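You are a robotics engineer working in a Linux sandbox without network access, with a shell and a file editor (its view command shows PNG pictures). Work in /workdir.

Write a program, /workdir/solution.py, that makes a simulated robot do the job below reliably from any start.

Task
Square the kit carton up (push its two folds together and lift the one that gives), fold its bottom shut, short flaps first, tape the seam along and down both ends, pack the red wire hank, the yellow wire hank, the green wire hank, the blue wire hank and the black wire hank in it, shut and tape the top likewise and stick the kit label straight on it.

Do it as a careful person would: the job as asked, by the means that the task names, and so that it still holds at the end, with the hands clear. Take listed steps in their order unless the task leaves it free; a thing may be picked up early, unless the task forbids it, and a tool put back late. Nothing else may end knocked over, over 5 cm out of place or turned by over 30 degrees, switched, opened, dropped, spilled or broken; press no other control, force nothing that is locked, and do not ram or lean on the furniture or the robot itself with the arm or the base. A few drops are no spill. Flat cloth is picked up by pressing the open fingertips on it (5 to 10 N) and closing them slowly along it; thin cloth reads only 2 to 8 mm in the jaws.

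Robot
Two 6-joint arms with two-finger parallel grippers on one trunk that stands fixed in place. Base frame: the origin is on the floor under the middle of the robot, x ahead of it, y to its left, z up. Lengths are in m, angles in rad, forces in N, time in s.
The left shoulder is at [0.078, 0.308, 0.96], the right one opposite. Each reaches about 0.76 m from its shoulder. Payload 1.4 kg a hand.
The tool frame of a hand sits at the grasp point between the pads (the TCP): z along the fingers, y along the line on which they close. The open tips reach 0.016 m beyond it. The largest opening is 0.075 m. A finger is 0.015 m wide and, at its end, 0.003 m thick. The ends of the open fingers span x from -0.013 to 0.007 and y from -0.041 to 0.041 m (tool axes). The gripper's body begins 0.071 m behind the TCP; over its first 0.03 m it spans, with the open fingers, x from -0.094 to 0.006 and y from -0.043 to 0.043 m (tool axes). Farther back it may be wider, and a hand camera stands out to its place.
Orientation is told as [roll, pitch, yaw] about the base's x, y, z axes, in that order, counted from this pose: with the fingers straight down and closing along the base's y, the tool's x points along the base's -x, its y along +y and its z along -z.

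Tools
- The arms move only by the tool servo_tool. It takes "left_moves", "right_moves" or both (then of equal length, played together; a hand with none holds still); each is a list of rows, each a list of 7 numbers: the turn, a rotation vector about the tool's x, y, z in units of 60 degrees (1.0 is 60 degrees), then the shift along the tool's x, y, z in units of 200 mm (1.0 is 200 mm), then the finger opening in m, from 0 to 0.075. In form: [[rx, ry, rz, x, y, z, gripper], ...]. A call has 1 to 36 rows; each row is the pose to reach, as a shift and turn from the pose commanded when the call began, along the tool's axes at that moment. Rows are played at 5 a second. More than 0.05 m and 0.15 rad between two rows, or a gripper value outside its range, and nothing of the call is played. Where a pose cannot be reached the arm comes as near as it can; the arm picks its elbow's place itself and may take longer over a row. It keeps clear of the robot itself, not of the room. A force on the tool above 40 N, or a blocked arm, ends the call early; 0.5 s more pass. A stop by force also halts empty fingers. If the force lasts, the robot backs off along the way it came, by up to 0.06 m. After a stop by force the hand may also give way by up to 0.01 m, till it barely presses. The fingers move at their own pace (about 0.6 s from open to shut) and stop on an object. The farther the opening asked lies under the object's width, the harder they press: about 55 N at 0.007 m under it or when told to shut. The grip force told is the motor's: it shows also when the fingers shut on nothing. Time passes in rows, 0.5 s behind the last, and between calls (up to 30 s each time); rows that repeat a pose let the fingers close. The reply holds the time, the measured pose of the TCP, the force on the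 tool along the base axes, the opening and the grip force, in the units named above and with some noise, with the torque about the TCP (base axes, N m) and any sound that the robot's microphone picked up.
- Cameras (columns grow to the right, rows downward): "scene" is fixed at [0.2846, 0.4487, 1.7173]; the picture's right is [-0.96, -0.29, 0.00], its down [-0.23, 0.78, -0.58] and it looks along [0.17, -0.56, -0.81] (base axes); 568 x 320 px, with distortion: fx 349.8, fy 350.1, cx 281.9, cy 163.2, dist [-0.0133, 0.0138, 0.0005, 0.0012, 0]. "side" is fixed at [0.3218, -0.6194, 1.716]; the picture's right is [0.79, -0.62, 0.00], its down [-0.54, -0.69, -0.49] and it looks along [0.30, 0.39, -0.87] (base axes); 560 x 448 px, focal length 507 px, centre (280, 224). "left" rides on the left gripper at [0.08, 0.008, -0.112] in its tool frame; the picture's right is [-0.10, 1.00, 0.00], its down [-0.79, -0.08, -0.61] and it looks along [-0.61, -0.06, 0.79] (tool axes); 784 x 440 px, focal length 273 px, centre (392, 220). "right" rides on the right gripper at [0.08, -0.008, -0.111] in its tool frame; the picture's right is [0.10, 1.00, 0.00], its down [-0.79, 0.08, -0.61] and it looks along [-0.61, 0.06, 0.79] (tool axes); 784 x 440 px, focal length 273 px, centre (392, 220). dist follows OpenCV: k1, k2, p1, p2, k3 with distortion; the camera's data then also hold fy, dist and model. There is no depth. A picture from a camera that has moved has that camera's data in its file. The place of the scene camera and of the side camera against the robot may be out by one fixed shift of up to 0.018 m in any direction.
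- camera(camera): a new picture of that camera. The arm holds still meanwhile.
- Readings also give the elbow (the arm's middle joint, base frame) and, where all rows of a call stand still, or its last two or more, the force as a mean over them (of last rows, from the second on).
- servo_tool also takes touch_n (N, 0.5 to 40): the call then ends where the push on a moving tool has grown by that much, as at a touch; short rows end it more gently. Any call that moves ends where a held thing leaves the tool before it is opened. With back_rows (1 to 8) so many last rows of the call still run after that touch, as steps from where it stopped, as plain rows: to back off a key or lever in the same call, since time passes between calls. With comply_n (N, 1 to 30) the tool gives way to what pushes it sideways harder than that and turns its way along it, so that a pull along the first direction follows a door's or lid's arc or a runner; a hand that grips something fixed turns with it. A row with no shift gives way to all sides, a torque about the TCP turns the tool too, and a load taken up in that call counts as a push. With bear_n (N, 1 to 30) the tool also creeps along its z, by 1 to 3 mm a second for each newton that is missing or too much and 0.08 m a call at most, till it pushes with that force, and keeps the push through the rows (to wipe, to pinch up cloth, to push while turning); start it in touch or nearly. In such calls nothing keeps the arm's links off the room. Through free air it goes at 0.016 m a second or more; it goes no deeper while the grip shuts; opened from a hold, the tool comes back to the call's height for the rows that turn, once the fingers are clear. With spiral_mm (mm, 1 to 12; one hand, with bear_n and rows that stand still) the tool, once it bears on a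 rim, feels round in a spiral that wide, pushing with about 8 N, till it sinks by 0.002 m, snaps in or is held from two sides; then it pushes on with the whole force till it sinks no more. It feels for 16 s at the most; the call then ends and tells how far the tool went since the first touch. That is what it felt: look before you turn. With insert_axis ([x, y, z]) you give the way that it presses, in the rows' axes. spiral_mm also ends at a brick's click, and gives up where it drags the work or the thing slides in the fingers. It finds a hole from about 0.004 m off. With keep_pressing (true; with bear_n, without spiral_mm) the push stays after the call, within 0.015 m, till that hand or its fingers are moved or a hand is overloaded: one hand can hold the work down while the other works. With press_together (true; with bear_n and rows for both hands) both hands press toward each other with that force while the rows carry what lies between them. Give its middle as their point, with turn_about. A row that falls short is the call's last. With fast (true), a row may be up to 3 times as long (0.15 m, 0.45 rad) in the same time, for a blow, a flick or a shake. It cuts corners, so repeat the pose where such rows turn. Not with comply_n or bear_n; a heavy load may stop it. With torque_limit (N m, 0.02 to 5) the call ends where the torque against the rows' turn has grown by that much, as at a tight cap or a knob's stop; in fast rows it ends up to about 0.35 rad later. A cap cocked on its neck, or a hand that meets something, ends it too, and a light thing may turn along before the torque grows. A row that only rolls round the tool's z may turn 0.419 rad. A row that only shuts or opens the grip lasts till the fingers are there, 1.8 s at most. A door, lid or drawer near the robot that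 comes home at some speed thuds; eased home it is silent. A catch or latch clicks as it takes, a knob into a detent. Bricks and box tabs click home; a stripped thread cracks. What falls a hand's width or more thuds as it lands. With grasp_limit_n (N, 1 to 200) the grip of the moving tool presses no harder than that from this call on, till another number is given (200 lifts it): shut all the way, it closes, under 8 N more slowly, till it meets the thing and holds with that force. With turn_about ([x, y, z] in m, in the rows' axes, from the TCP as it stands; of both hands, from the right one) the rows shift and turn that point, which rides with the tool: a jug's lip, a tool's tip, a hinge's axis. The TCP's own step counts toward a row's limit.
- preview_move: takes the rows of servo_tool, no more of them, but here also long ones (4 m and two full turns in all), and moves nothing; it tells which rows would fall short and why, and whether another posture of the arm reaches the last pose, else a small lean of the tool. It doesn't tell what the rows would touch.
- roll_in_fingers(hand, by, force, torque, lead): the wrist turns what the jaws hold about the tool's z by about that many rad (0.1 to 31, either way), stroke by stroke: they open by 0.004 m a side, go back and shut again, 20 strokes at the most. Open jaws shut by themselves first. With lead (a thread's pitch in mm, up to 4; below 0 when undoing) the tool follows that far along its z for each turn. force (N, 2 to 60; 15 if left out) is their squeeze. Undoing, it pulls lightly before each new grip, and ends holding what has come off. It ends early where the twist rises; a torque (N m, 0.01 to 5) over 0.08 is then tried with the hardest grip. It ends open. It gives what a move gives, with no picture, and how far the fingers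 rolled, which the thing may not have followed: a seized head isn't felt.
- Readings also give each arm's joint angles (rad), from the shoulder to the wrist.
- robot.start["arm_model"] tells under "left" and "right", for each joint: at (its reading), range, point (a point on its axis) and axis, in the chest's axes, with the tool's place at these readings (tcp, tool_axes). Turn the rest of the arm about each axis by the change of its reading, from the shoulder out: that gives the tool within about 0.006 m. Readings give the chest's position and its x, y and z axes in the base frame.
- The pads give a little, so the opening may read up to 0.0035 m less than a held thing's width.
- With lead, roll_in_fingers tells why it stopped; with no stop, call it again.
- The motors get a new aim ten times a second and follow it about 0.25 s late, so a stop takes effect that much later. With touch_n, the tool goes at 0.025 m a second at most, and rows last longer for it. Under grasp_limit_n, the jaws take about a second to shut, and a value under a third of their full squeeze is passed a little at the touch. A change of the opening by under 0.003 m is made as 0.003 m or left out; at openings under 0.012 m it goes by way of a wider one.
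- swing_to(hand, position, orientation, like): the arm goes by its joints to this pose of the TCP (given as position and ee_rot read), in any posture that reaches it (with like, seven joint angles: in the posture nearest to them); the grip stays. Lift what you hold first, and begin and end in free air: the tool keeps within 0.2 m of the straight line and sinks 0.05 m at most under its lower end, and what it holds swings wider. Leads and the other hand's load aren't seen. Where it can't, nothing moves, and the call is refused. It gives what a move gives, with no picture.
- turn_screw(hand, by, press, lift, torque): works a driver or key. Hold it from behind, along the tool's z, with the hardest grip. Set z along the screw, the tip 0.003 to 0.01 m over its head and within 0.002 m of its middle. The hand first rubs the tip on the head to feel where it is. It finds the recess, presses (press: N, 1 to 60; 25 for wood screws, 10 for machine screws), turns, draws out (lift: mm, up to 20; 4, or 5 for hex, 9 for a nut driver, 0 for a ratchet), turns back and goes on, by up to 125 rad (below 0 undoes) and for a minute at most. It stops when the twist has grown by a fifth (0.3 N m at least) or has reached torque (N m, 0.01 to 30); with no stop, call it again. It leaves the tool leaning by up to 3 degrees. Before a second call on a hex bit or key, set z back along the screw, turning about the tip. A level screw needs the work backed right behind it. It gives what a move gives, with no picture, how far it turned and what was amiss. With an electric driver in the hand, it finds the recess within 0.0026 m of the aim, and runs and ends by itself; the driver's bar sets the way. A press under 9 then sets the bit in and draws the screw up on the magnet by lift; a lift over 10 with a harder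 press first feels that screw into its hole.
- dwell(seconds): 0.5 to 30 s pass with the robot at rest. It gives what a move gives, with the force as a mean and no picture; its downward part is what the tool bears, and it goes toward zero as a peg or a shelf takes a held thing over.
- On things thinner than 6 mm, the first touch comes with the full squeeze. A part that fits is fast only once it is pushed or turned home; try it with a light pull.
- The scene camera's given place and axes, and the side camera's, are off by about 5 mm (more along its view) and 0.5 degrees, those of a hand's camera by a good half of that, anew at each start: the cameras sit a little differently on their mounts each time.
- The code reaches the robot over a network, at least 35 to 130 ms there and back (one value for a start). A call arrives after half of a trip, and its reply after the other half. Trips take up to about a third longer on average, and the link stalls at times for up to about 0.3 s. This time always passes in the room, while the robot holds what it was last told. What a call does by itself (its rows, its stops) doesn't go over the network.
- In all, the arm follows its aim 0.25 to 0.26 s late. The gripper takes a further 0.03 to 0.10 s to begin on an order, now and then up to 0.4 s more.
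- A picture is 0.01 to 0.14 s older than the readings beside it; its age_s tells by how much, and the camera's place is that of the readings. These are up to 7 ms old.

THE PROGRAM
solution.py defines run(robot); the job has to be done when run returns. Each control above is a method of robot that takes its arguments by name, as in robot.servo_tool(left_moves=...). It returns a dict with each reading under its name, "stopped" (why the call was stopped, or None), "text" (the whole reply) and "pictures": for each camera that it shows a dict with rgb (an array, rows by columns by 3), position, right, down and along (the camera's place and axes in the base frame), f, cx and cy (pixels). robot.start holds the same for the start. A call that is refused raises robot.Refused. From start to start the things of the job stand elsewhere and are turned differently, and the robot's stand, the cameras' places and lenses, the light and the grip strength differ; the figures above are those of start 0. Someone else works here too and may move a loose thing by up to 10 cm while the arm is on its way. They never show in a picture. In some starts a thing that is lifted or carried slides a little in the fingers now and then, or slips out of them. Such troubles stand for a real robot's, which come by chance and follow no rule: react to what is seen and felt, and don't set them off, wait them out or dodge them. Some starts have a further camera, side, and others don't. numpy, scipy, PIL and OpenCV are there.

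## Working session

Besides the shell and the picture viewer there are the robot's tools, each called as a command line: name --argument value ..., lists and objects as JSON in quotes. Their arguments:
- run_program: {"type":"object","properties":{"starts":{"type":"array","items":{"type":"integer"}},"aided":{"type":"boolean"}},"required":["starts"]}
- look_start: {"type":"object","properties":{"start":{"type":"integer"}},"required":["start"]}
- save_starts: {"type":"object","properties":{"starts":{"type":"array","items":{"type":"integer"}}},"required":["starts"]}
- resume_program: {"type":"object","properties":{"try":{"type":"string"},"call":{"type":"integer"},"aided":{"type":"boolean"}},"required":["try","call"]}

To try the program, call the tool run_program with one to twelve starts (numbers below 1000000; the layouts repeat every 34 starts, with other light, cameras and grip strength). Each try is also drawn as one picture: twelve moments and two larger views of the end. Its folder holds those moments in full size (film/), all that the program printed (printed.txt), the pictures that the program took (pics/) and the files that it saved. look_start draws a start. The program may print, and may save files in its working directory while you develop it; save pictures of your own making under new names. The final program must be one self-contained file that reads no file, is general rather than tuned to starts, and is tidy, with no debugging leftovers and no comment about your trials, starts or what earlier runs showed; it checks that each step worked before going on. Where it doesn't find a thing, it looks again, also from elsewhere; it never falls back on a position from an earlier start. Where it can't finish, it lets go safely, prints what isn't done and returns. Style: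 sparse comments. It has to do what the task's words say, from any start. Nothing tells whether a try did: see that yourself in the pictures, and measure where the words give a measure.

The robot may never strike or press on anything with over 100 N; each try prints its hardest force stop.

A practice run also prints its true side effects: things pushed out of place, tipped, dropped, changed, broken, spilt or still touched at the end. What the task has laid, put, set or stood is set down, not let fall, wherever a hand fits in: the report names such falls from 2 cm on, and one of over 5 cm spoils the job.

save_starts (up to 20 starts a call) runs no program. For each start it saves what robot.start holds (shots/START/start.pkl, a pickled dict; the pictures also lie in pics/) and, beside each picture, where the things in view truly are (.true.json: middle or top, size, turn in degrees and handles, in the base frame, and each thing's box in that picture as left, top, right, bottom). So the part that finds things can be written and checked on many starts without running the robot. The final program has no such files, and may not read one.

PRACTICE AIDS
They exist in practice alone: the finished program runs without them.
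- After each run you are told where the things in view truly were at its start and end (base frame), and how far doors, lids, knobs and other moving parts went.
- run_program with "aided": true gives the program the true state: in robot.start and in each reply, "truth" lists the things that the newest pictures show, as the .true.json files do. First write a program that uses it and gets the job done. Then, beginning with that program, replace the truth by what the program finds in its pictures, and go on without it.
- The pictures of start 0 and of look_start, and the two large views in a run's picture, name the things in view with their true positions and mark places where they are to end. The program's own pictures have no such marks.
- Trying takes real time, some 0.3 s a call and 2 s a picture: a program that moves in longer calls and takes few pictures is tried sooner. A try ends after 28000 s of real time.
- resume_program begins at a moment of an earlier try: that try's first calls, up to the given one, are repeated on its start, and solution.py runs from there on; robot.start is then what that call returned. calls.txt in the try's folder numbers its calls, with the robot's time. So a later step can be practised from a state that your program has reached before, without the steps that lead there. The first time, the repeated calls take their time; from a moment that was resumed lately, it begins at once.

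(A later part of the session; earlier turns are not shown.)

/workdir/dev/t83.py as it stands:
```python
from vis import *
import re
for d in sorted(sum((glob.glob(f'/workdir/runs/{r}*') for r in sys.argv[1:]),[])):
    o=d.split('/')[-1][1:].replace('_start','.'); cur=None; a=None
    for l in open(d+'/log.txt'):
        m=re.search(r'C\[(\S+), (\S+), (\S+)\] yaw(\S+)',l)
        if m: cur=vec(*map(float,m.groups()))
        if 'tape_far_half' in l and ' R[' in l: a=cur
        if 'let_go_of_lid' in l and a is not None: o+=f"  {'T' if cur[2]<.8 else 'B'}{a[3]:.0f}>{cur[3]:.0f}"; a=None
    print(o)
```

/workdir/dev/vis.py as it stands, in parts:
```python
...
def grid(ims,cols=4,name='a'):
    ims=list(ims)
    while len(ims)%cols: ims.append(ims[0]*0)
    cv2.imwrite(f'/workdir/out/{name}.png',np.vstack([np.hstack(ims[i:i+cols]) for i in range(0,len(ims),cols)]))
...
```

```bash
cd /workdir; sed -n 560,1067p src/job.py
```

```text
        place, seam = (self.berth, -self.left.arm.outward(self.berth)) if eyes.carton.sealed else (self.bench, Y)
        for _ in range(3):
            on = self.fold_pair(False, 157, place, seam)
            if on:
                rig.call('dwell', seconds=5)
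                rig.move({h: [on(h, 125), on(h, 100), on(h, 70, up=0.04)] for h in self.hands}, step=0.012)
            folded = copy(eyes.carton)
            folded.state[[4, 6]] = rad(87)
            self.overlook(folded.origin, 0.27)
            self.locate(folded, eyes.carton)
            if eyes.carton.state[[4, 6]].min() > rad(76):
                return
        raise Failed('the short flaps do not stay folded')

    def lid(self):
        """Middle of the shut flaps' top, the seam's direction and the one to its left."""
        box = self.eyes.carton
        return at_height(box.origin, self.hinge_height() + 0.005), box.along(), cross(Z, box.along())

    def bar(self, across, up=0.0, force=0.0, along=-0.06, lean=62):
        """The shut left fingers, laid from the left onto the top of the box."""
        c, s, w = self.lid()
        slant = np.interp(self.spot[0], (0.42, 0.465), (-0.1, 0.3))
        return tip(c + along * s + across * w + (up + 0.003) * Z, tool_axes(leaning(-w, lean) + slant * s, x=-s), 0, -force * Z)

    def hold_down(self, ahead=0.0):
        self.rig.go(self.left, push=self.left.firmly(ahead * self.lid()[1] - Z))

    def fold_long(self):
        """Shut the long flaps and leave the left fingers lying across both."""
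        rig, eyes, L, R = self.rig, self.eyes, self.left, self.right
        for _ in range(3):
            if self.fold_pair(True, 92, self.spot, seam_at(R, self.spot, eyes.carton.sealed)):
                w, shut = self.lid()[2], copy(eyes.carton)
                rig.move({L: [self.bar(0.025, 0.008, 2, -0.005, 40), self.bar(0.02, 0.008, 2), self.bar(-0.015, 0.007, 2), self.bar(-0.015, 0, 3)]}, step=0.015)
                self.hold_down()
                rig.move({R: [(R.p + 0.04 * Z - 0.03 * w, None, None), (R.p + 0.1 * Z - 0.12 * w, None, OPEN)]})
                shut.state[4:] = np.pi / 2
                if eyes.see_carton(shut, most=0.35) and eyes.carton.state[4:].min() > rad(78):
                    return
                self.let_go_of_lid()
            self.sprung_open()
            if eyes.carton.state[[4, 6]].min() < rad(84) and eyes.carton.state[[5, 7]].max() < rad(25):
                self.fold_short()
        raise Failed('the long flaps cannot be shut')

    def let_go_of_lid(self):
        L = self.left
        self.rig.move({L: [(L.p + 0.025 * Z, None, None), self.bar(0.18, 0.12, lean=35)]})

    def sprung_open(self):
        """Find the box again after its long flaps were let go."""
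        shapes = [copy(self.eyes.carton) for _ in range(4)]
        for shape, angles in zip(shapes, product((45, 10), (45, 10))):
            shape.state[[5, 7]] = rad(angles)
        self.overlook(shapes[0].origin, 0.27)
        if not self.eyes.find_carton(shapes):
            self.locate(*shapes)

    def gun_pose(self, gun, up=0.0):
        return gun.origin + gun.axes @ GRIP + up * Z, gun.axes @ on_handle()

    def has_gun(self):
        return 0.016 < self.right.opening < 0.028

    def take_gun(self):
        """Grip it by its handle and bring it over the box; lay it back and grip anew if it slides in the fingers."""
        rig, eyes, R = self.rig, self.eyes, self.right
        for attempt in range(8):
            gun = eyes.gun
            rig.travel({R: [(*self.gun_pose(gun, 0.13), OPEN)]})
            rig.settle(R)
            if not eyes.see_fixture('gun', eyes.find_gun):
                rig.travel({R: [self.gaze(R, gun.origin + 0.05 * (attempt % 3 - 1) * Y, 0.33)]})
                eyes.see_fixture('gun', eyes.find_gun)
                continue
            print('gun moved', eyes.gun.state - gun.state)
            if gun.gap(eyes.gun) > 0.02:
                continue
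            if not self.gun_rest or not self.gun_fell and self.gun_rest.gap(eyes.gun) > 0.035:
                self.gun_rest = eyes.gun
            rig.go(R, *self.gun_pose(eyes.gun, 0.06))
            rig.settle(R)
            rig.go(R, *self.gun_pose(eyes.gun), step=0.015)
            rig.go(R, g=0, hold=3)
            if self.has_gun():
                butt, self.gun_fell = eyes.butt(), False
                ahead, _, up = (R.pos - eyes.gun.origin) @ eyes.gun.axes
                grip, lean = vec(ahead, GRIP[1], up + 0.0035), np.degrees(np.arcsin(R.rot[:, 2] @ eyes.gun.axes[:, 0]))
                # jaws that come down askew turn the gun part of the way toward their own lean
                lean -= 0.4 * short_of(3, np.degrees(np.arcsin(abs(R.rot[2, 1]))))
                self.gun_hand, self.to_roller = on_handle(lean), ROLLER - grip
                R.weight = 4.5, self.gun_hand.T @ (vec(-0.005, -0.01, 0.026) - grip)
                rig.go(R, R.p + 0.2 * Z)
                rig.travel({R: [self.roller_pose(0.13, 0.02, 28)]})
                slid = eyes.butt() - butt
                print('slid', slid, grip, lean)
                if self.has_gun() and np.less(np.abs(slid), (32, 18)).all():
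                    self.gun_hand = on_handle(lean + slid[0] / 8)
                    return
                self.put_gun_back()
            else:
                rig.go(R, g=OPEN, hold=3)
                rig.go(R, R.p + 0.1 * Z)
        raise Failed('the tape gun cannot be gripped')

    def put_gun_back(self):
        rig, R = self.rig, self.right
        p, rot = self.gun_pose(self.gun_rest)
        rig.travel({R: [(p + 0.24 * Z, rot, None), (p + 0.12 * Z, rot, None)]})
        if self.has_gun():
            rig.go(R, p + 0.02 * Z)
            rig.settle(R)
            rig.go(R, p - 0.002 * Z, step=0.005)
        R.weight, self.gun_fell = None, not self.has_gun()
        if not self.gun_fell:
            rig.go(R, p, hold=2)
            rig.go(R, g=0.06, hold=3)
        rig.go(R, p + 0.12 * Z, g=0.06)

    def roller_pose(self, along, up, tilt, down=0, ahead=0, aside=0.0):
        """Waypoint with the gun's roller on the seam, pressing down and ahead with these forces."""
        c, s, w = self.lid()
        e1, e2 = leaning(s, tilt), leaning(s, tilt + 90)
        G, force = np.column_stack([e1, e2, cross(e1, e2)]), ahead * s - down * Z
        lever = G @ self.to_roller
        return c + along * s + (aside + self.trim - roller_drift(along)) * w + (0.012 + up) * Z - lever, G @ self.gun_hand, None, np.r_[force, cross(lever, force)]

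    def roller(self):
        """Where the roller is, in the terms of roller_pose: along, aside and up."""
        c, s, w = self.lid()
        p = np.array([s, w, Z]) @ (self.right.pos + self.right.rot @ self.gun_hand.T @ self.to_roller - c)
        return p + vec(0, roller_drift(p[0]), -0.012)

    def roll(self, *poses, **options):
        """Move the roller through these poses and steer it back toward the seam; gives what was heard."""
        self.rig.heard = ''
        self.rig.move({self.right: [self.roller_pose(*pose) for pose in poses]}, **{'step': 0.008, **options})
        print('roller', self.roller())
        self.trim = np.clip(self.trim - 0.5 * self.roller()[1], -0.012, 0.012)
        return self.rig.heard

    def tape_far_half(self, push):
        """Stick the end on the far wall, roll up it and onto the seam. True if tape is heard to run off there."""
        rig, box, L, R, s = self.rig, self.eyes.carton, self.left, self.right, self.lid()[1]
        self.trim = 0
        rig.move({R: [self.roller_pose(0.13, -0.066, 17)]}, step=0.02)
        rig.settle(R)
        self.hold_down(0.35)
        self.roll((0.112, -0.066, 17), (0.112, -0.066, 17, 0, -push, -0.004), step=0.006, hold=3)
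        self.roll((0.112, -0.03, 20, -1.5, -push))
        box.state[:2] += np.clip(self.roller()[0] - 0.112, -0.05, 0) * s[:2]
        held = L.pos
        self.roll((0.112, -0.018, 21, -2), (0.115, 0.012, 25), (0.096, 0.012, 25))
        self.trim = 0
        heard = self.roll((0.094, 0.003, 25, 3), (0.09, 0, 25, 7, 0, 0.002))
        if self.roller()[2] < -0.012:
            return False
        heard += self.roll((0.07, 0, 26, 7, -2), (0.045, 0, 29, 7, -2), (0.042, 0, 29, 7, 0))
        box.state[:2] += (L.pos - held) @ s * s[:2]
        return 'rip' in heard

    def tape_near_half(self, push):
        """Make way with the left hand, roll on and down the near wall, and tip the blade in."""
        rig, L, R = self.rig, self.left, self.right
        rig.move({L: [self.bar(-0.015, 0.022), self.bar(0.05, 0.022), self.bar(0.05, 0.004), self.bar(0.05, 0, 3)]}, step=0.015)
        self.hold_down()
        self.roll((0.01, 0, 33, 7, -2))
        self.roll((-0.03, 0, 39, 7, -2))
        self.roll((-0.075, 0, 46, 7, -2))
        edge = -0.125
        self.roll((-0.095, 0, 49, 4, -2), (edge, 0.002, 50, 0, -1.5))
        while self.roller()[0] > -0.124 and edge > -0.15:
            edge -= 0.007
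            self.roll((edge, 0.002, 50, 0, -1.5))
        rig.move({L: [self.bar(0.05, 0.02), self.bar(0, 0.02, along=-0.02), self.bar(0, 0.004, along=-0.02), self.bar(0, 0, 3, -0.02)]}, step=0.015)
        self.hold_down(-0.3)
        self.trim = 0
        self.roll((edge + 0.003, -0.022, 50, 2, -1), (-0.112, -0.026, 50, 2, 1, 0.003), (-0.112, -0.028, 50, 1, push, 0.008))
        for up in (-0.046, -0.068):
            self.roll((-0.112, up, 50, 2, push, 0.008))
        for tilt in (38, 33, 28):
            if 'snap' in self.roll((-0.112, -0.068, tilt, 0, push, -0.006), swing=0.04, hold=2):
                break
        rig.move({R: [self.roller_pose(-0.135, -0.062, 38), self.roller_pose(-0.135, 0.03, 30)]}, step=0.02)
        self.let_go_of_lid()

    def tail_tint(self, view, end):
        """How much redder that end wall is under the seam than beside it."""
        c, s, w = self.lid()
        wall = np.array([[c + 0.1 * end * s + b * w - d * Z for d in np.linspace(0.015, 0.033, 12)] for b in np.linspace(-0.05, 0.05, 41)])
        redness = view.sample(view.redness, view.project(wall)).mean(1)
        print('tail', redness[16:25].mean() - np.percentile(redness, 25))
        return redness[16:25].mean() - np.percentile(redness, 25)

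    def seam_taped(self):
        """True if the lid is shut and tape shows all along the seam."""
        eyes, (L, R), (c, s, w) = self.eyes, self.hands, self.lid()
        self.fly({R: (c - 0.17 * s - 0.04 * w + 0.1 * Z, facing(s, 10), OPEN), L: self.gaze(L, c + 0.06 * w)}, c[2] + 0.08)
        if not eyes.see_carton(eyes.carton):
            return False
        c, s, w = self.lid()
        seam = np.array([c + a * s + b * w for a in np.linspace(-0.09, 0.09, 19) for b in (-0.008, 0.008)])
        covered = np.any([view.shows('tape', seam) for view in eyes.views.values()], 0).mean()
        print('cover', covered)
        return covered > 0.9

    def ends_taped(self):
        """True if the tape also shows down both end walls."""
        rig, eyes, (L, R), (c, s, w) = self.rig, self.eyes, self.hands, self.lid()
        if self.tail_tint(eyes.views['right'], -1) < 0.14:
            return False
        sidelong = tool_axes(leaning(turn(Z, rad(67)) @ s, 74), x=s) @ turn(Z, rad(28))
        above = c + 0.07 * s - 0.04 * w + 0.13 * Z, sidelong, 0
        rig.travel({L: [self.home(L)], R: [above, (c + 0.18 * s + 0.075 * Z, sidelong, 0)]}, hold=2)
        view = eyes.look('right')[0]
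        rig.travel({R: [above, self.home(R)]})
        return self.tail_tint(view, 1) > 0.05

    def seal(self):
        rig, eyes, L, R = self.rig, self.eyes, self.left, self.right
        shut = False
        for push in (6, 6.5, 7, 7, 7):
            self.take_gun()
            if self.tape_far_half(push):
                self.tape_near_half(push - 1)
                self.put_gun_back()
                if self.seam_taped():
                    shut = True
                    if self.ends_taped():
                        return
            else:
                self.roll((self.roller()[0] + 0.005, 0.04, 28), step=0.02)
                self.put_gun_back()
                if eyes.see_carton(eyes.carton, most=0.35) and norm(eyes.carton.origin - self.spot) < 0.025:
                    continue
                self.let_go_of_lid()
            if shut:
                self.overlook(eyes.carton.origin, 0.27)
                self.locate()
                self.carry_box(self.spot, seam_at(R, self.spot, eyes.carton.sealed), exactly=True)
                self.fly({L: self.bar(-0.015, 0.06), R: self.home(R)}, self.hinge_height() + 0.08)
                rig.move({L: [self.bar(-0.015, 0.005), self.bar(-0.015, 0, 3)]}, step=0.015)
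                self.hold_down()
            else:
                self.sprung_open()
                self.fold_long()
        raise Failed('the tape does not lie as it should')

    def tip_over(self):
        """Hang the box between two fingertips, so that it swings onto its far end wall, and set it down."""
        rig, eyes = self.rig, self.eyes

        def through(*steps, **options):
            rig.move({h: [at_wall(h, middle, ahead, *more) for middle, *more in steps] for h in self.hands}, **options)
        for _ in range(5):
            if eyes.carton.rest == 'on end':
                return
            c, ahead, across = self.lid()
            if not self.confirm({h: at_wall(h, c - 0.06 * ahead + 0.05 * Z, ahead, 0.06) for h in self.hands}):
                continue
            c, ahead, across = self.lid()
            start = at_height(c, TABLE + 0.102) - 0.06 * ahead
            end = at_height(c, TABLE + 0.158) + max(-0.025, eyes.front + 0.1 - c[0]) * ahead
            through((start, 0.02))
            rig.settle(*self.hands)
            through((start,), (start, 0, 8), step=0.006, hold=2)
            through((start + 0.05 * Z + 0.015 * ahead, 0, 8), (start + 0.09 * Z + 0.025 * ahead, 0, 8),
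                    (start + 0.122 * Z + 0.025 * ahead, 0, 8), (end + 0.06 * Z + 0.015 * ahead, 0, 8), step=0.012, hold=3)
            through((end + 0.02 * Z + 0.015 * ahead, 0, 8), (end, 0, 8), step=0.008)
            through((end, 0, 1), (end, 0.025), (end + 0.09 * Z, 0.06), step=0.015)
            self.locate(Carton('on end', end, heading(across), sealed=True, give=(2, 4, 4)), eyes.carton)
        raise Failed('the box cannot be turned over')

    def set_upright(self):
        """Take the box that lies on its end wall by the upper flap and stand it on its bottom."""
        rig, L, R = self.rig, self.left, self.right
        for _ in range(5):
            box = self.eyes.carton
            if box.rest == 'upright':
                return
            u, v = -box.axes.T[:2]

            def pitch(angle):
                return turn(u, -rad(angle)) @ tool_axes(v * np.cos(rad(10)) - u * np.sin(rad(10)), x=u)
            grip = at_height(box.origin, TABLE + 0.205) + 0.01 * u - 0.097 * v
            back = -0.05 * pitch(25)[:, 2]
            if not self.confirm({L: (vec(0.36, 0.15, 1.02), DOWN, None), R: (grip + back + 0.06 * u + 0.04 * Z, pitch(40), 0.05)}):
                continue
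            rig.go(R, grip + back, pitch(25))
            rig.settle(R)
            rig.go(R, grip)
            rig.go(R, g=0, hold=4)
            out = L.arm.outward(self.berth)
            top = at_height(self.berth, TABLE + 0.147) + 0.102 * out
            hang = turn(Z, heading(out) - heading(v)) @ pitch(90)
            rig.move({R: [(grip + 0.05 * Z + 0.03 * v, pitch(45), 0), (grip + 0.04 * Z + 0.08 * v, pitch(80), 0), (top + 0.08 * Z, hang, 0)]})
            rig.go(R, top, step=0.01)
            rig.go(R, g=0.04, hold=3)
            rig.go(R, top + 0.08 * Z)
            self.locate(Carton('upright', self.berth, heading(out), sealed=True, give=(2, 6, 6)), box)
        raise Failed('the box cannot be stood on its bottom')

    def put_in(self, along, across, height):
        """Lower the held hank into the box, the hand's camera astride a long flap. False if it was lost on the way."""
        rig, L, box = self.rig, self.left, self.eyes.carton
        side = np.sign(across) * cross(Z, box.along(box.origin - L.arm.base))
        self.over(L, box.origin, tool_axes(leaning(box.along(box.origin - L.arm.base), 20), x=side), None, 1.0)
        self.eyes.see_carton(box)
        box = self.eyes.carton
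        if L.opening < THINNEST:
            return False
        out = box.along(box.origin - L.arm.base)
        side = np.sign(across) * cross(Z, out)
        slot = at_height(box.origin, TABLE + height) + along * out + abs(across) * side
        for lean in range(12 * (along > 0), 36, 2):
            R = tool_axes(leaning(out, lean) + (0.03 if abs(across) > 0.03 else -0.18) * side, x=side)
            if L.arm.ik(*tip(slot, R)[:2])[1] > 0.05:
                break
        entry = np.clip(0.09 * np.tan(rad(lean)) - along, -0.01, 0.025) * out
        way = [tip(at_height(slot, TABLE + z) + k * entry - back * side, R)
               for z, k, back in ((0.19, 1, 0.025), (0.14, 1, 0.022), (0.095, 1, 0.003), (0.06, 1, 0), (height, 0, 0))]
        rig.move({L: way[:1]}, step=0.015)
        rig.move({L: way[1:]}, step=0.012)
        held = L.opening > THINNEST
        rig.go(L, g=min(L.opening + 0.012, OPEN), hold=2)
        rig.move({L: way[3::-1]}, step=0.02)
        return held

    def shows_in_box(self, colour):
        L, box = self.left, self.eyes.carton
        self.rig.move({L: [(at_height(L.p, max(L.p[2], SAFE)), None, OPEN), (at_height(box.origin - 0.025 * L.R[:, 0], SAFE), None, None)]})
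        floor = box.origin + sheet((0.085, 0.055), box.state[2], 41) + 0.025 * Z
        view = self.eyes.look('left')[0]
        print('in box', colour, [round(100 * view.shows(c, floor).mean()) for c in COLOURS])
        return view.shows(colour, floor).mean() > 0.02

    def pack(self):
        eyes, L, R = self.eyes, self.left, self.right
        for colour, slot in zip(COLOURS, SLOTS):
            for _ in range(5):
                self.carry_box(self.berth, -L.arm.outward(self.berth))
                watch = self.gaze(R, eyes.carton.origin - 0.08 * Y + 0.08 * Z, 0.3)
                if norm(R.p - watch[0]) > 0.03:
                    self.fly({R: watch})
                if self.take_hank(colour, SAFE) is R:
                    self.park(R, colour, [block(p, SAFE, radius=0.125) for p in (eyes.carton.origin, self.spot)], SAFE)
                    continue
                held = self.put_in(*slot)
                if self.shows_in_box(colour) and (held or not eyes.see_hank(colour, eyes.fix)):
                    break
                self.find_hank(colour, L)
            else:
                raise Failed(f'the {colour} hank cannot be put in')
            del eyes.hanks[colour]

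    def label_pose(self, hold, up, slope, g=0.0):
        """Waypoint of the hand that lays the label on the flap at its side, the label's far end first."""
        hand, roll, skew = hold
        c, s, w = self.lid()
        toward, hanging = turn(Z, rad(skew)) @ s, 0.08 * turn(w, rad(slope + 2)) @ s
        ahead = min(-up / hanging[2], 1) ** 2 * (0.08 * s - hanging * LEVEL) - 0.035 * s
        return tip(c + 0.032 * hand.sign * w + ahead + up * Z, turn(w, rad(slope)) @ tool_axes(toward, x=roll * cross(Z, toward)), g, None, -roll)

    def label_grip(self):
        """The least awkward pinch at the label's end: how awkward, the hand with its roll and skew, and its pose."""
        label, lid = self.eyes.label, self.lid()[0][2]
        end = at_height(label.origin, LABEL_Z) - 0.034 * label.axes[:, 0]
        blocks, points, options = self.eyes.carton.blocks() + label.blocks()[:1], hand_points(0.026), []
        points = points[(points[:, 2] < -0.02) & (points[:, 2] > -0.15)]
        for hand, roll, pitch, skew in product(self.hands, (1, -1), (15, 25, 35, 45, 55), (-45, -30, -15, 0, 15, 30)):
            toward = turn(Z, rad(skew)) @ label.axes[:, 0]
            p, R = tip(end, tool_axes(leaning(toward, 90 - pitch), x=roll * cross(Z, toward)))[:2]
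            laying = [self.label_pose((hand, roll, skew), *how)[:2] for how in ((0.017, 44), (0.1, 40), (0.012, 80))]
            margin = min(hand.arm.ik(*pose)[1] for pose in [(p, R), (p - 0.03 * R[:, 2], R), (p + 0.06 * Z, R), *laying])
            room = min(clearance(p + points @ R.T, blocks).min(), (laying[0][0] + points @ laying[0][1].T)[:, 2].min() - lid + 0.01)
            options.append((pitch + 0.8 * abs(skew) + 300 * short_of(margin, 0.15) + 3000 * short_of(room, 0.016), (hand, roll, skew), end, R))
        return min(options, key=lambda o: o[0])

    def make_room(self):
        """Shove the box aside if it keeps the hands from the label."""
        eyes, box, seam = self.eyes, self.eyes.carton, seam_at(self.right, self.spot, True)
        options = [(self.label_grip()[0] - 21, box.origin, box.along())]
        for place in self.spot + np.array([(0, 0, 0), (0, -0.05, 0), (-0.04, 0.05, 0)]):
            if place[0] > eyes.front + 0.09 and clearance(place + sheet((0.1, 0.07), heading(seam)), eyes.fixtures()).min() > 0.015:
                eyes.carton = copy(box)
                eyes.carton.state[:3] = *place[:2], heading(seam)
                options.append((self.label_grip()[0], place, seam))
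        eyes.carton = box
        print('grip', [round(o[0]) for o in options])
        self.carry_box(*min(options, key=lambda o: o[0])[1:], exactly=True)

    def see_label(self):
        """Look at the feeder and the box: True if the label is on the feeder."""
        eyes, L, R = self.eyes, self.left, self.right
        self.fly({L: self.gaze(L, at_height(eyes.label.origin, LABEL_Z) + 0.05 * Y), R: self.gaze(R, self.lid()[0] - 0.05 * Y)})
        return eyes.see_fixture('label', eyes.find_label)

    def take_label(self):
        rig, eyes = self.rig, self.eyes
        for _ in range(5):
            label, (_, hold, end, R) = eyes.label, self.label_grip()
            hand, other = hold[0], self.hands[hold[0] is self.left]
            print(hand.side, hold[1:], np.degrees(np.arcsin(-R[2, 2])))
            self.fly({other: self.gaze(other, self.lid()[0] + 0.28 * other.sign * Y)})
            self.fly({hand: tip(end - 0.03 * R[:, 2] + 0.12 * Z, R, 0.026)})
            rig.move({hand: [tip(end - 0.03 * R[:, 2] + 0.05 * Z, R)]}, step=0.02)
            rig.settle(hand)
            if not eyes.see_fixture('label', eyes.find_label):
                self.see_label()
            elif label.gap(eyes.label) < 0.015:
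                break
        else:
            raise Failed('the label is not to be seen on the feeder')
        print('label moved', eyes.label.state - label.state)
        end, R = end + eyes.label.origin - label.origin, turn(Z, eyes.label.state[2] - label.state[2]) @ R
        rig.move({hand: [tip(end - 0.03 * R[:, 2], R)]}, step=0.015)
        rig.settle(hand)
        rig.move({hand: [tip(end, R)]}, step=0.008)
        rig.go(hand, g=0, hold=3)
        rig.move({hand: [tip(end + up * Z + ahead * R[:, 2] * LEVEL, R) for up, ahead in ((0.02, 0.003), (0.05, 0.01), (0.11, 0))]}, step=0.008)
        self.hold = hold

    def lay_label(self):
        """Lay it down; the open fingers, tipped steeply, peel off its glue."""
        rig, hold = self.rig, self.hold
        hand = hold[0]
        rig.travel({hand: [self.label_pose(hold, 0.11, 40)]})
        self.eyes.see_carton(self.eyes.carton)
        rig.move({hand: [self.label_pose(hold, up, 40) for up in (0.11, 0.07)]}, step=0.015)
        rig.settle(hand)
        rig.move({hand: [self.label_pose(hold, up, slope) for up, slope in ((0.05, 40), (0.04, 40), (0.028, 42), (0.016, 44))]}, step=0.006)
        rig.move({hand: [self.label_pose(hold, up, slope, 0.016) for up, slope in ((0.016, 44), (0.014, 60), (0.009, 80))]}, step=0.003)
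        back = -0.02 * self.lid()[1]
        rig.move({hand: [(hand.p + 0.02 * Z + back / 2, None, None), (hand.p + 0.08 * Z + back, None, None)]}, step=0.008)

    def label_on_lid(self):
        self.overlook(self.eyes.carton.origin, 0.25)
        self.locate()
        c, s, w = self.lid()
        views, label = self.eyes.look(), Label(*(c + 0.032 * self.hold[0].sign * w)[:2], heading(s))
        label.height = c[2]
        return label if self.eyes.borne_out(label.search(views, step=0.012).refine(views), views) else None

    def rub_label(self, label):
        rig, R, (s, w) = self.rig, self.right, label.axes.T[:2]

        def on(along, across, up=0.0, force=0.0):
            return tip(at_height(label.origin, label.height + 0.002 + up) + along * s + across * w, facing(s, 12), 0, -force * Z)
        self.fly({self.left: self.home(self.left), R: on(0, 0, 0.05)})
        strokes = (0, 0), (0.04, 0), (0.04, 0.018), (-0.04, 0.018), (-0.04, -0.018), (0.04, -0.018), (0.03, 0), (-0.04, 0)
        rig.move({R: [on(0, 0, 0.01), on(0, 0)] + [on(*p, 0, 6) for p in strokes] + [on(-0.04, 0, 0.01), on(-0.04, 0, 0.06)]}, step=0.008)

    def stick_label(self):
        for _ in range(4):
            if self.see_label():
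                self.locate()
                self.make_room()
                self.take_label()
            if self.hold:
                self.lay_label()
                label = self.label_on_lid()
                if label:
                    self.rub_label(label)
                    label = self.label_on_lid() or label
                    skew = abs(wrap(label.state[2] - self.eyes.carton.state[2], np.pi))
                    print('skew', np.degrees(skew))
                    if skew > rad(10):
                        raise Failed('the label sits askew')
                    return
        raise Failed('the label is not on the box')

    def finish(self):
        self.fly({h: self.home(h) for h in self.hands})

    def let_go(self):
        """Put down what the hands hold and draw them clear."""
        if self.right.weight:
            self.put_gun_back()
        for hand in self.hands:
            if hand.g == 0 and hand.opening > THINNEST:
                self.rig.go(hand, at_height(hand.p, TABLE + 0.025), step=0.01, touch_n=8)
            self.rig.go(hand, g=max(hand.g, min(hand.opening + 0.02, OPEN)), hold=3)
        self.finish()


STEPS = (('find the things', Job.survey, Job.plan),
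         ('square the carton up', Job.clear_hanks, Job.square_up, Job.stand_up),
         ('fold its bottom shut', Job.fold_short, Job.fold_long),
         ('tape its bottom', Job.seal),
         ('pack the hanks', Job.tip_over, Job.set_upright, Job.pack),
         ('fold its top shut', Job.fold_short, Job.fold_long),
         ('tape its top', Job.seal),
         ('stick the label on', Job.stick_label, Job.finish))


def run(robot):
    job = Job(Rig(robot))
    for k, (_, *actions) in enumerate(STEPS):
        try:
            for action in actions:
                action(job)
        except (Failed, robot.Refused) as trouble:
            print(f'Stopped, as {trouble}. Not done:', ', '.join(step[0] for step in STEPS[k:]))
            with suppress(Failed, robot.Refused):
                job.let_go()
            return
    print('The kit is packed, taped and labelled.')
```

```bash
cd /workdir; cat src/motion.py; cd dev; python t83.py 100_start91 100_start92 100_start95; grep -hE "tail|cover" ../runs/100_start*/printed.txt | head -0; for r in ../runs/100_start*; do echo -n "$(basename $r): "; grep -hE "^(tail|cover)" $r/printed.txt | awk '{printf "%s %.2f  ", substr($1,1,1), $2}'; echo; done
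```

```text
from kin import *

DRY_FRICTION = vec(0.006, -0.004, 0.019, 0.020, 0.0175, 0.017)
LOAD_FRICTION = vec(0, 0.08, 0, 0.09, 0.07, 0)
BIAS = vec(0, -0.001, -0.004, 0, 0, 0)
STIFFNESS = vec(80, 80, 80, 10, 10, 10)
OPEN, LONGEST_LEAD = 0.075, 0.062


class Hand:
    """One arm: its goal (p, R, g), the joint command that makes up for friction and load, and the readings."""

    def __init__(self, side, reply):
        self.side, self.sign = side, SIDES[side]
        self.told, self.arm = Arm(side), Arm(side)
        self.g, self.weight = OPEN, None
        self.read(reply)
        self.resync()
        self.exact = True

    def read(self, reply):
        s = self.side
        self.q = self.told.ik(vec(*reply[s + '_position']), from_rpy(reply[s + '_ee_rot']))[0]
        self.pos, self.rot = self.arm.tcp(self.q)
        self.force = vec(*reply.get(s + '_mean force', reply[s + '_wrist_force']))
        self.opening = reply[s + '_opening']

    def resync(self, command=None):
        """After a stop, the robot's command is the pose at which it stopped."""
        self.p, self.R = self.pos, self.rot
        self.goal, self.command = self.q, self.q if command is None else command
        self.slack, self.push = np.zeros((2, 6))
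        self.exact = False

    def calibrate(self, errors):
        self.arm = Arm(self.side, errors)
        self.p, self.R = self.arm.tcp(self.goal)
        self.pos, self.rot = self.arm.tcp(self.q)

    def friction(self, q):
        """How far each joint stays behind its command."""
        return DRY_FRICTION + LOAD_FRICTION * np.abs(levers(q)) * (1.2 if self.weight else 1)

    def sag(self, q, push=np.zeros(6)):
        """Joint offsets that carry what the hand holds and give a push at the TCP."""
        if self.weight:
            newtons, centre = self.weight
            push = push + np.r_[newtons * Z, cross(self.arm.tcp(q)[1] @ centre, newtons * Z)]
        return self.arm.jacobian(q).T @ push / STIFFNESS + BIAS

    def firmly(self, direction):
        """The hardest push that way at which the arm does not count as blocked."""
        J = self.arm.jacobian(self.goal)[:3]
        return direction * LONGEST_LEAD / norm(J @ (J.T @ direction / STIFFNESS))


def blend(a, b, t):
    return a[0] + (b[0] - a[0]) * t, a[1] @ exp_rot(log_rot(a[1].T @ b[1]) * t), b[2], a[3] + (b[3] - a[3]) * t


def steps_between(a, b, step, swing):
    return max(norm(b[0] - a[0]) / step, norm(log_rot(a[1].T @ b[1])) / swing)


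class Rig:
    def __init__(self, robot):
        self.robot = robot
        self.left, self.right = self.hands = Hand('left', robot.start), Hand('right', robot.start)
        self.heard = ''

    def call(self, name, **args):
        reply = getattr(self.robot, name)(**args)
        if 'left_position' in reply:
            self.left.read(reply)
            self.right.read(reply)
        self.heard += str(reply.get('heard', ''))
        return reply

    def play(self, plans, **options):
        """plans: {hand: [(joint command, opening), ...]}. True if all of it was played."""
        rows = {h: [] for h in plans}
        last = {h: h.command for h in plans}
        for i in range(len(next(iter(plans.values())))):
            aim = {h: np.clip(plan[i][0], Q_LOW + 0.01, Q_HIGH - 0.01) for h, plan in plans.items()}
            n = int(max(steps_between(h.told.tcp(last[h]), h.told.tcp(aim[h]), 0.046, 0.14) for h in plans)) + 1
            for h in plans:
                rows[h] += [(last[h] + (aim[h] - last[h]) * (k + 1) / n, plans[h][i][1]) for k in range(n)]
            last = aim
        total = len(next(iter(rows.values())))
        size = int(np.ceil(total / np.ceil(total / 36)))
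        for first in range(0, total, size):
            moves = {}
            for h in plans:
                p0, R0 = h.told.tcp(h.command)
                poses = [(*h.told.tcp(q), g) for q, g in rows[h][first:first + size]]
                moves[h.side + '_moves'] = [np.r_[log_rot(R0.T @ R) * 3 / np.pi, R0.T @ (p - p0) * 5, g].tolist()
                                            for p, R, g in poses]
            idle = {h: h.q for h in self.hands if h not in plans}
            reply = self.call('servo_tool', **moves, **options)
            for h in plans:
                h.command, h.g = rows[h][first:first + size][-1]
            if reply['stopped']:
                for h in self.hands:
                    h.resync(idle.get(h))
                return False
            if 'out of reach' in reply['text']:
                for h in plans:
                    h.resync()
                    self.swing(h, h.pos, h.rot)
                return False
        return True

    def move(self, paths, step=0.03, swing=0.12, hold=1, **options):
        """paths: {hand: [(p, R, g[, push]), ...]}, played together; None keeps a value."""
        poses = {h: [(h.p, h.R, h.g, h.push)] for h in paths}
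        for i in range(max(map(len, paths.values()))):
            legs = {}
            for h, path in paths.items():
                a = poses[h][-1]
                b = path[i] if i < len(path) else a
                push = np.r_[b[3], np.zeros(6)][:6] if len(b) > 3 and b[3] is not None else np.zeros(6)
                legs[h] = a, (*(old if new is None else new for old, new in zip(a[:3], b)), push)
            n = max(1, int(np.ceil(max(steps_between(a, b, step, swing) for a, b in legs.values()) - 1e-6)))
            for h, (a, b) in legs.items():
                poses[h] += [blend(a, b, (k + 1) / n) for k in range(n)]
        poses = {h: [(p, h.arm.eased(p, R), *rest) for p, R, *rest in v[1:]] for h, v in poses.items()}
        solved = {h: [h.arm.ik(*pose[:2]) for pose in v] for h, v in poses.items()}
        for h, v in solved.items():
            worst = int(np.argmin([margin for q, margin in v]))
            if v[worst][1] < -0.03:
                raise Failed(f'the {h.side} hand cannot reach {poses[h][worst][0].round(3)} {v[worst][0].round(2)}')
        plans = {h: [] for h in paths}
        for h, v in solved.items():
            for (q, margin), (p, R, g, push) in zip(v, poses[h]):
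                friction = h.friction(q)
                h.slack = np.clip(h.slack + 6 * (q - h.goal), -friction, friction)
                h.goal, h.p, h.R, h.push = q, p, R, push
                plans[h].append((q + h.slack + h.sag(q, push), g))
            plans[h] += plans[h][-1:] * hold
        return self.play(plans, **options)

    def travel(self, paths, **options):
        """Like move, but by the joints from waypoint to waypoint, which keeps them within their ranges."""
        dense = {h: [] for h in paths}
        last = {h: (h.p, h.R) for h in paths}
        for i in range(max(map(len, paths.values()))):
            legs = {}
            for h, path in paths.items():
                p, R, g = path[min(i, len(path) - 1)][:3]
                p, R = last[h][0] if p is None else p, last[h][1] if R is None else R
                legs[h] = h.arm.ik(*last[h])[0], h.arm.ik(p, h.arm.eased(p, R))[0], g
                last[h] = h.arm.tcp(legs[h][1])
            n = int(max(max(steps_between(h.arm.tcp(a), last[h], 0.034, 0.11), np.abs(b - a).max() / 0.2)
                        for h, (a, b, g) in legs.items())) + 1
            for h, (a, b, g) in legs.items():
                dense[h] += [(*h.arm.tcp(a + (b - a) * (k + 1) / n), g) for k in range(n)]
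        done = self.move(dense, step=0.045, swing=0.14, **options)
        for h in paths:
            if not h.exact:
                self.swing(h, h.p, h.R)
        return done

    def go(self, hand, p=None, R=None, g=None, push=None, **options):
        return self.move({hand: [(p, R, g, push)]}, **options)

    def settle(self, *hands, tol=0.003, tries=2):
        """In free air, correct the command till the readings meet the goal."""
        for h in hands:
            if not h.exact:
                self.swing(h, h.p, h.R)
        for _ in range(tries):
            plans = {}
            for h in hands:
                if steps_between((h.pos, h.rot), (h.p, h.R), tol, 8 * tol) > 1:
                    miss, friction = h.goal - h.q, 0.9 * h.friction(h.goal)
                    lag = h.command - h.q - h.sag(h.goal)
                    h.slack = np.where(miss > 0.003, np.maximum(lag, friction),
                                       np.where(miss < -0.003, np.minimum(lag, -friction), h.slack))
                    plans[h] = [(h.goal + h.slack + h.sag(h.goal), h.g)] * 2
            if not plans:
                return
            self.play(plans)

    def swing(self, hand, p, R):
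        q = hand.arm.ik(p, R)[0]
        position, axes = hand.told.tcp(q)
        try:
            reply = self.call('swing_to', hand=hand.side, position=position.tolist(), orientation=to_rpy(axes).tolist())
        except self.robot.Refused:
            return
        hand.resync()
        if not reply['stopped']:
            hand.p, hand.R, hand.goal, hand.command, hand.exact = p, R, q, q, True
00.91  B177>177  B177>180  B180>-178  B-178>-176  T-174>-175  T-175>-175
00.92  B180>178  T9>9  T9>11
00.95  B-174>-174  T14>18  T18>21
100_start88: 
100_start89: 
100_start90: 
100_start91: 
100_start92: 
100_start93: 
100_start94: 
100_start95: 
100_start96: 
100_start97: 
100_start98: 
100_start99: 
```

```bash
cd /workdir; ls runs/100_start91 | head -20; ls runs/100_start91 | wc -l; for r in runs/100_start*; do echo -n "$(basename $r): "; grep -hE "(^|\s)(tail|cover) " $r/log.txt | sed -E 's/.*(tail|cover) +([-0-9.e]+).*/\1 \2/' | awk '{printf "%s %.2f  ", substr($1,1,1), $2}'; echo; done
```

```text
c002_left.jpg
c002_left.pkl
c003_right.jpg
c003_right.pkl
c005_left.jpg
c005_left.pkl
c006_right.jpg
c006_right.pkl
c008_left.jpg
c008_left.pkl
c009_right.jpg
c009_right.pkl
c011_left.jpg
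c011_left.pkl
c012_right.jpg
c012_right.pkl
c014_left.jpg
c014_left.pkl
c015_right.jpg
c015_right.pkl
633
100_start88: c 1.00  t 0.18  t 0.19  c 1.00  t 0.17  t 0.16  
100_start89: c 1.00  t 0.29  t 0.26  c 1.00  t 0.23  t 0.18  
100_start90: c 1.00  t 0.33  t 0.18  c 1.00  t 0.30  t 0.18  
100_start91: c 1.00  t 0.12  c 1.00  t 0.12  c 1.00  t 0.13  c 1.00  t 0.22  t 0.22  c 1.00  t 0.13  c 1.00  t 0.18  t 0.16  
100_start92: c 1.00  t 0.34  t 0.19  c 0.95  t 0.28  t 0.00  c 1.00  t 0.26  t 0.29  
100_start93: c 1.00  t 0.35  t 0.17  c 1.00  t 0.26  t 0.19  
100_start94: 
100_start95: c 1.00  t 0.28  t 0.29  c 1.00  t 0.25  t 0.00  c 1.00  t 0.24  t 0.33  
100_start96: c 1.00  t 0.28  t 0.20  c 1.00  t 0.23  t 0.21  
100_start97: c 1.00  t 0.31  t 0.16  c 1.00  t 0.20  t 0.18  
100_start98: c 1.00  t 0.19  t 0.15  c 1.00  t 0.22  t 0.16  
100_start99: c 1.00  t 0.24  t 0.22  
```

```bash
cd /workdir; grep -nE "tail|cover" -B3 runs/100_start91/log.txt | grep -E "camera|tail|cover" | cut -c1-120 | head -60; cat dev/vis.py | head -80
```

```text
328:cover 1.0
329:tail 0.123532
405:cover 1.0
406:tail 0.11689325
486:cover 1.0
487:tail 0.12621178
564:cover 1.0
565:tail 0.22461423
569:tail 0.2153708
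898:cover 1.0
899:tail 0.12763768
976:cover 1.0
977:tail 0.18334155
981:tail 0.15984902
import sys; sys.path.insert(0,'/workdir/src')
from see import *
import pickle,glob,os,json
np.set_printoptions(precision=3,suppress=True,linewidth=200)
def load(f): return dict(pickle.load(open(f[:-3]+'pkl','rb')),rgb=cv2.imread(f)[:,:,::-1])
def replies(run):
    f=open(sorted(glob.glob(f'/workdir/runs/{run}*'))[0]+'/replies.pkl','rb')
    while True:
        try: yield pickle.load(f)
        except EOFError: return
def overlay(V,rgb,models,size=390,pad=1.35,wire=True):
    P=np.vstack([p for m in models for p in m.parts(m.state)]); uv=V.project(P); lo,hi=np.clip(uv.min(0),0,V.size),np.clip(uv.max(0),0,V.size); c=(lo+hi)/2; k=size/max((hi-lo).max()*pad,40)
    M=np.array([[k,0,size/2-k*c[0]],[0,k,size/2-k*c[1]]]); im=cv2.warpAffine(cv2.convertScaleAbs(rgb[:,:,::-1],alpha=190/V.tint[2]),M,(size,size),flags=cv2.INTER_CUBIC)
    px=lambda q:np.clip((q-c)*k*16+size*8,-1e6,1e6).round().astype('i4')
    for m in models:
        if wire:
            for p in m.parts(m.state): cv2.polylines(im,[cv2.convexHull(px(V.project(p)))],True,(255,80,0),1,16,4)
        for e in m.outline(V,3)[1]: cv2.circle(im,tuple(map(int,px(e))),20,(0,255,0),-1,16,4)
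    cv2.putText(im,getattr(V,'tag',V.name),(3,14),0,.5,(0,255,255),1); return im
def grid(ims,cols=4,name='a'):
    ims=list(ims)
    while len(ims)%cols: ims.append(ims[0]*0)
    cv2.imwrite(f'/workdir/out/{name}.png',np.vstack([np.hstack(ims[i:i+cols]) for i in range(0,len(ims),cols)]))
def survey_views(run):
    """eyes and views of a run's survey, from its first checkpoint"""
    import harness,types
    d=sorted(glob.glob(f'/workdir/runs/{run}*'))[0]; s=int(d.split('start')[-1])
    st=pickle.load(open(f'/workdir/shots/{s%34}/start.pkl','rb')); job=harness.Job(Rig(types.SimpleNamespace(start=st)))
    n=min(int(os.path.basename(f)[2:-4]) for f in glob.glob(d+'/ck*.pkl')); harness.restore(job,(run,n))
    rs={r[0]:r for r in replies(run)}; shots=[(k,p,0) for k,p in st['pictures'].items()] if s<34 else []
    for f in sorted(glob.glob(d+'/c[0-9]*.jpg')):
        k=int(os.path.basename(f)[1:4]); c=f.split('_')[-1][:-4]
        if k<=n: shots.append((c,load(f),BACKLASH*np.sign(rs[k][4][c]['slack']) if c in SIDES else 0))
    return job,shots,[job.eyes.view(*sh) for sh in shots]
def top(a): 
    a=np.asarray(a,'f4'); a=a if a.ndim==3 else np.dstack([a]*3)
    return cv2.resize(np.clip(a[::-1,::-1]*255,0,255).astype('u1'),None,fx=1.5,fy=1.5,interpolation=0)
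def at_call(run,n):
    """job restored from the last checkpoint before call n, and the view of picture n"""
    import harness,types
    d=sorted(glob.glob(f'/workdir/runs/{run}*'))[0]
    job=harness.Job(Rig(types.SimpleNamespace(start=pickle.load(open('/workdir/shots/0/start.pkl','rb')))))
    cks=sorted(int(os.path.basename(f)[2:-4]) for f in glob.glob(d+'/ck*.pkl')); harness.restore(job,(run,max([k for k in cks if k<=n] or cks[:1])))
    return job
def view_of(job,run,n):
    d=sorted(glob.glob(f'/workdir/runs/{run}*'))[0]; f=glob.glob(d+f'/c{n:03d}_*.jpg')[0]; c=f.split('_')[-1][:-4]; p=load(f)
    r=[r for r in replies(run) if r[0]==n][0]; V=job.eyes.view(c,p,BACKLASH*np.sign(r[4][c]['slack']) if c in SIDES else 0); V.rgb=p['rgb']; V.truth=r[3].get('truth'); V.tag=f'{n} {c}'; return V
def maskpic(V):
    im=np.zeros((*V.bright.shape,3),'u1')
    for k,c in dict(bare=(200,200,200),card=(60,120,190),white=(255,255,255),slate=(120,80,60),black=(70,0,70),red=(0,0,255),yellow=(0,220,220),green=(0,200,0),blue=(255,80,0)).items(): im[V.masks[k]]=c
    return im
```

```bash
cd /workdir; for n in 328 405 486 564 898 976; do sed -n "$((n-4)),$((n+1))p" runs/100_start91/log.txt | cut -c1-110; echo; done | head -50; grep -nE "tail" -B2 runs/100_start92/log.txt runs/100_start95/log.txt | cut -c1-130 | tail -n 40
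```

```text
#256 cam right
#257 cam scene
#258 cam side
Carton inverted [ 0.472 -0.143] [-1. 89. 90. 86. 90. 88.] 149 [0.01 0.05]
cover 1.0
tail 0.123532

#313 cam right
#314 cam scene
#315 cam side
Carton inverted [ 0.474 -0.139] [ 1. 89. 90. 86. 90. 88.] 136 [0.01 0.06]
cover 1.0
tail 0.11689325

#372 cam right
#373 cam scene
#374 cam side
Carton inverted [ 0.457 -0.135] [ 3. 89. 90. 86. 90. 87.] 149 [0.01 0.05]
cover 1.0
tail 0.12621178

#430 cam right
#431 cam scene
#432 cam side
Carton inverted [ 0.467 -0.133] [ 5. 88. 90. 86. 90. 87.] 147 [0.01 0.05]
cover 1.0
tail 0.22461423

#697 cam right
#698 cam scene
#699 cam side
Carton upright [ 0.47  -0.152] [ 5. 89. 90. 85. 90. 87.] 133 [0.02 0.03]
cover 1.0
tail 0.12763768

#755 cam right
#756 cam scene
#757 cam side
Carton upright [ 0.464 -0.153] [ 5. 89. 90. 84. 90. 86.] 134 [0.01 0.01]
cover 1.0
tail 0.18334155

--
runs/100_start92/log.txt-620-Carton upright [ 0.457 -0.132] [ 9. 93. 90. 92. 90. 89.] 179 [0.02 0.03]
runs/100_start92/log.txt-621-cover 0.947
runs/100_start92/log.txt:622:tail 0.27593458
--
runs/100_start92/log.txt-624-#492 cam right
runs/100_start92/log.txt-625-#493 t749.6 ends_taped:776  R[0.303 -0.299 1. ] F[0. -2. -4.] o0.0 e[3 1 0][0 0 0]
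runs/100_start92/log.txt:626:tail 0.0026719868
--
runs/100_start92/log.txt-704-Carton upright [ 0.457 -0.134] [11. 93. 90. 86. 90. 85.] 171 [0.02 0.01]
runs/100_start92/log.txt-705-cover 1.0
runs/100_start92/log.txt:706:tail 0.2627635
--
runs/100_start92/log.txt-708-#555 cam right
runs/100_start92/log.txt-709-#556 t860.1 ends_taped:776  R[0.301 -0.301 1.001] F[-0. -2. -6.] o0.0 e[1 -1 1][0 0 0]
runs/100_start92/log.txt:710:tail 0.2892141
--
runs/100_start95/log.txt-287-Carton inverted [ 0.44  -0.089] [ 6. 92. 90. 86. 90. 85.] 193 [0.   0.04]
runs/100_start95/log.txt-288-cover 1.0
runs/100_start95/log.txt:289:tail 0.27747846
--
runs/100_start95/log.txt-291-#225 cam right
runs/100_start95/log.txt-292-#226 t346.9 ends_taped:776  R[0.304 -0.3 0.997] F[0. 1. -6.] o0.0 e[4 0 -3][0 0 0]
runs/100_start95/log.txt:293:tail 0.2919678
--
runs/100_start95/log.txt-599-Carton upright [ 0.445 -0.091] [18. 93. 90. 88. 90. 86.] 136 [0.   0.05]
runs/100_start95/log.txt-600-cover 1.0
runs/100_start95/log.txt:601:tail 0.24919415
--
runs/100_start95/log.txt-603-#473 cam right
runs/100_start95/log.txt-604-#474 t718.9 ends_taped:776  R[0.3 -0.3 0.999] F[0. 1. -5.] o0.0 e[0 0 -1][0 0 0]
runs/100_start95/log.txt:605:tail 0.001639694
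--
runs/100_start95/log.txt-681-Carton upright [ 0.437 -0.091] [22. 93. 90. 84. 90. 83.] 151 [0.01 0.03]
runs/100_start95/log.txt-682-cover 1.0
runs/100_start95/log.txt:683:tail 0.24261501
--
runs/100_start95/log.txt-686-#535 t822.0 ends_taped:776  R[0.517 -0.182 0.922] F[-1. 2. -6.] o0.0 e[217 118 -78][20 -61 80]
runs/100_start95/log.txt-687-#536 t826.1 ends_taped:776  R[0.299 -0.299 0.999] F[0. 0. -6.] o0.0 e[-1 1 -1][0 0 0]
runs/100_start95/log.txt:688:tail 0.33371437
```

```bash
cd /workdir/dev; cat > t85.py <<'E'
from vis import *
import sys
ims=[]
for a in sys.argv[1:]:
    run,n=a.split(':'); n=int(n)
    f=glob.glob(f'/workdir/runs/{run}/c{n:03d}_*.jpg')[0]
    im=cv2.imread(f); im=cv2.resize(im,(588,330)) ; cv2.putText(im,a,(3,14),0,.5,(0,255,255),1); ims.append(im)
grid(ims,3)
E
python t85.py 100_start91:256 100_start91:313 100_start91:430 100_start91:697 100_start91:755 100_start92:492 100_start95:473 100_start95:225 100_start92:555
```

```text
(no output)
```

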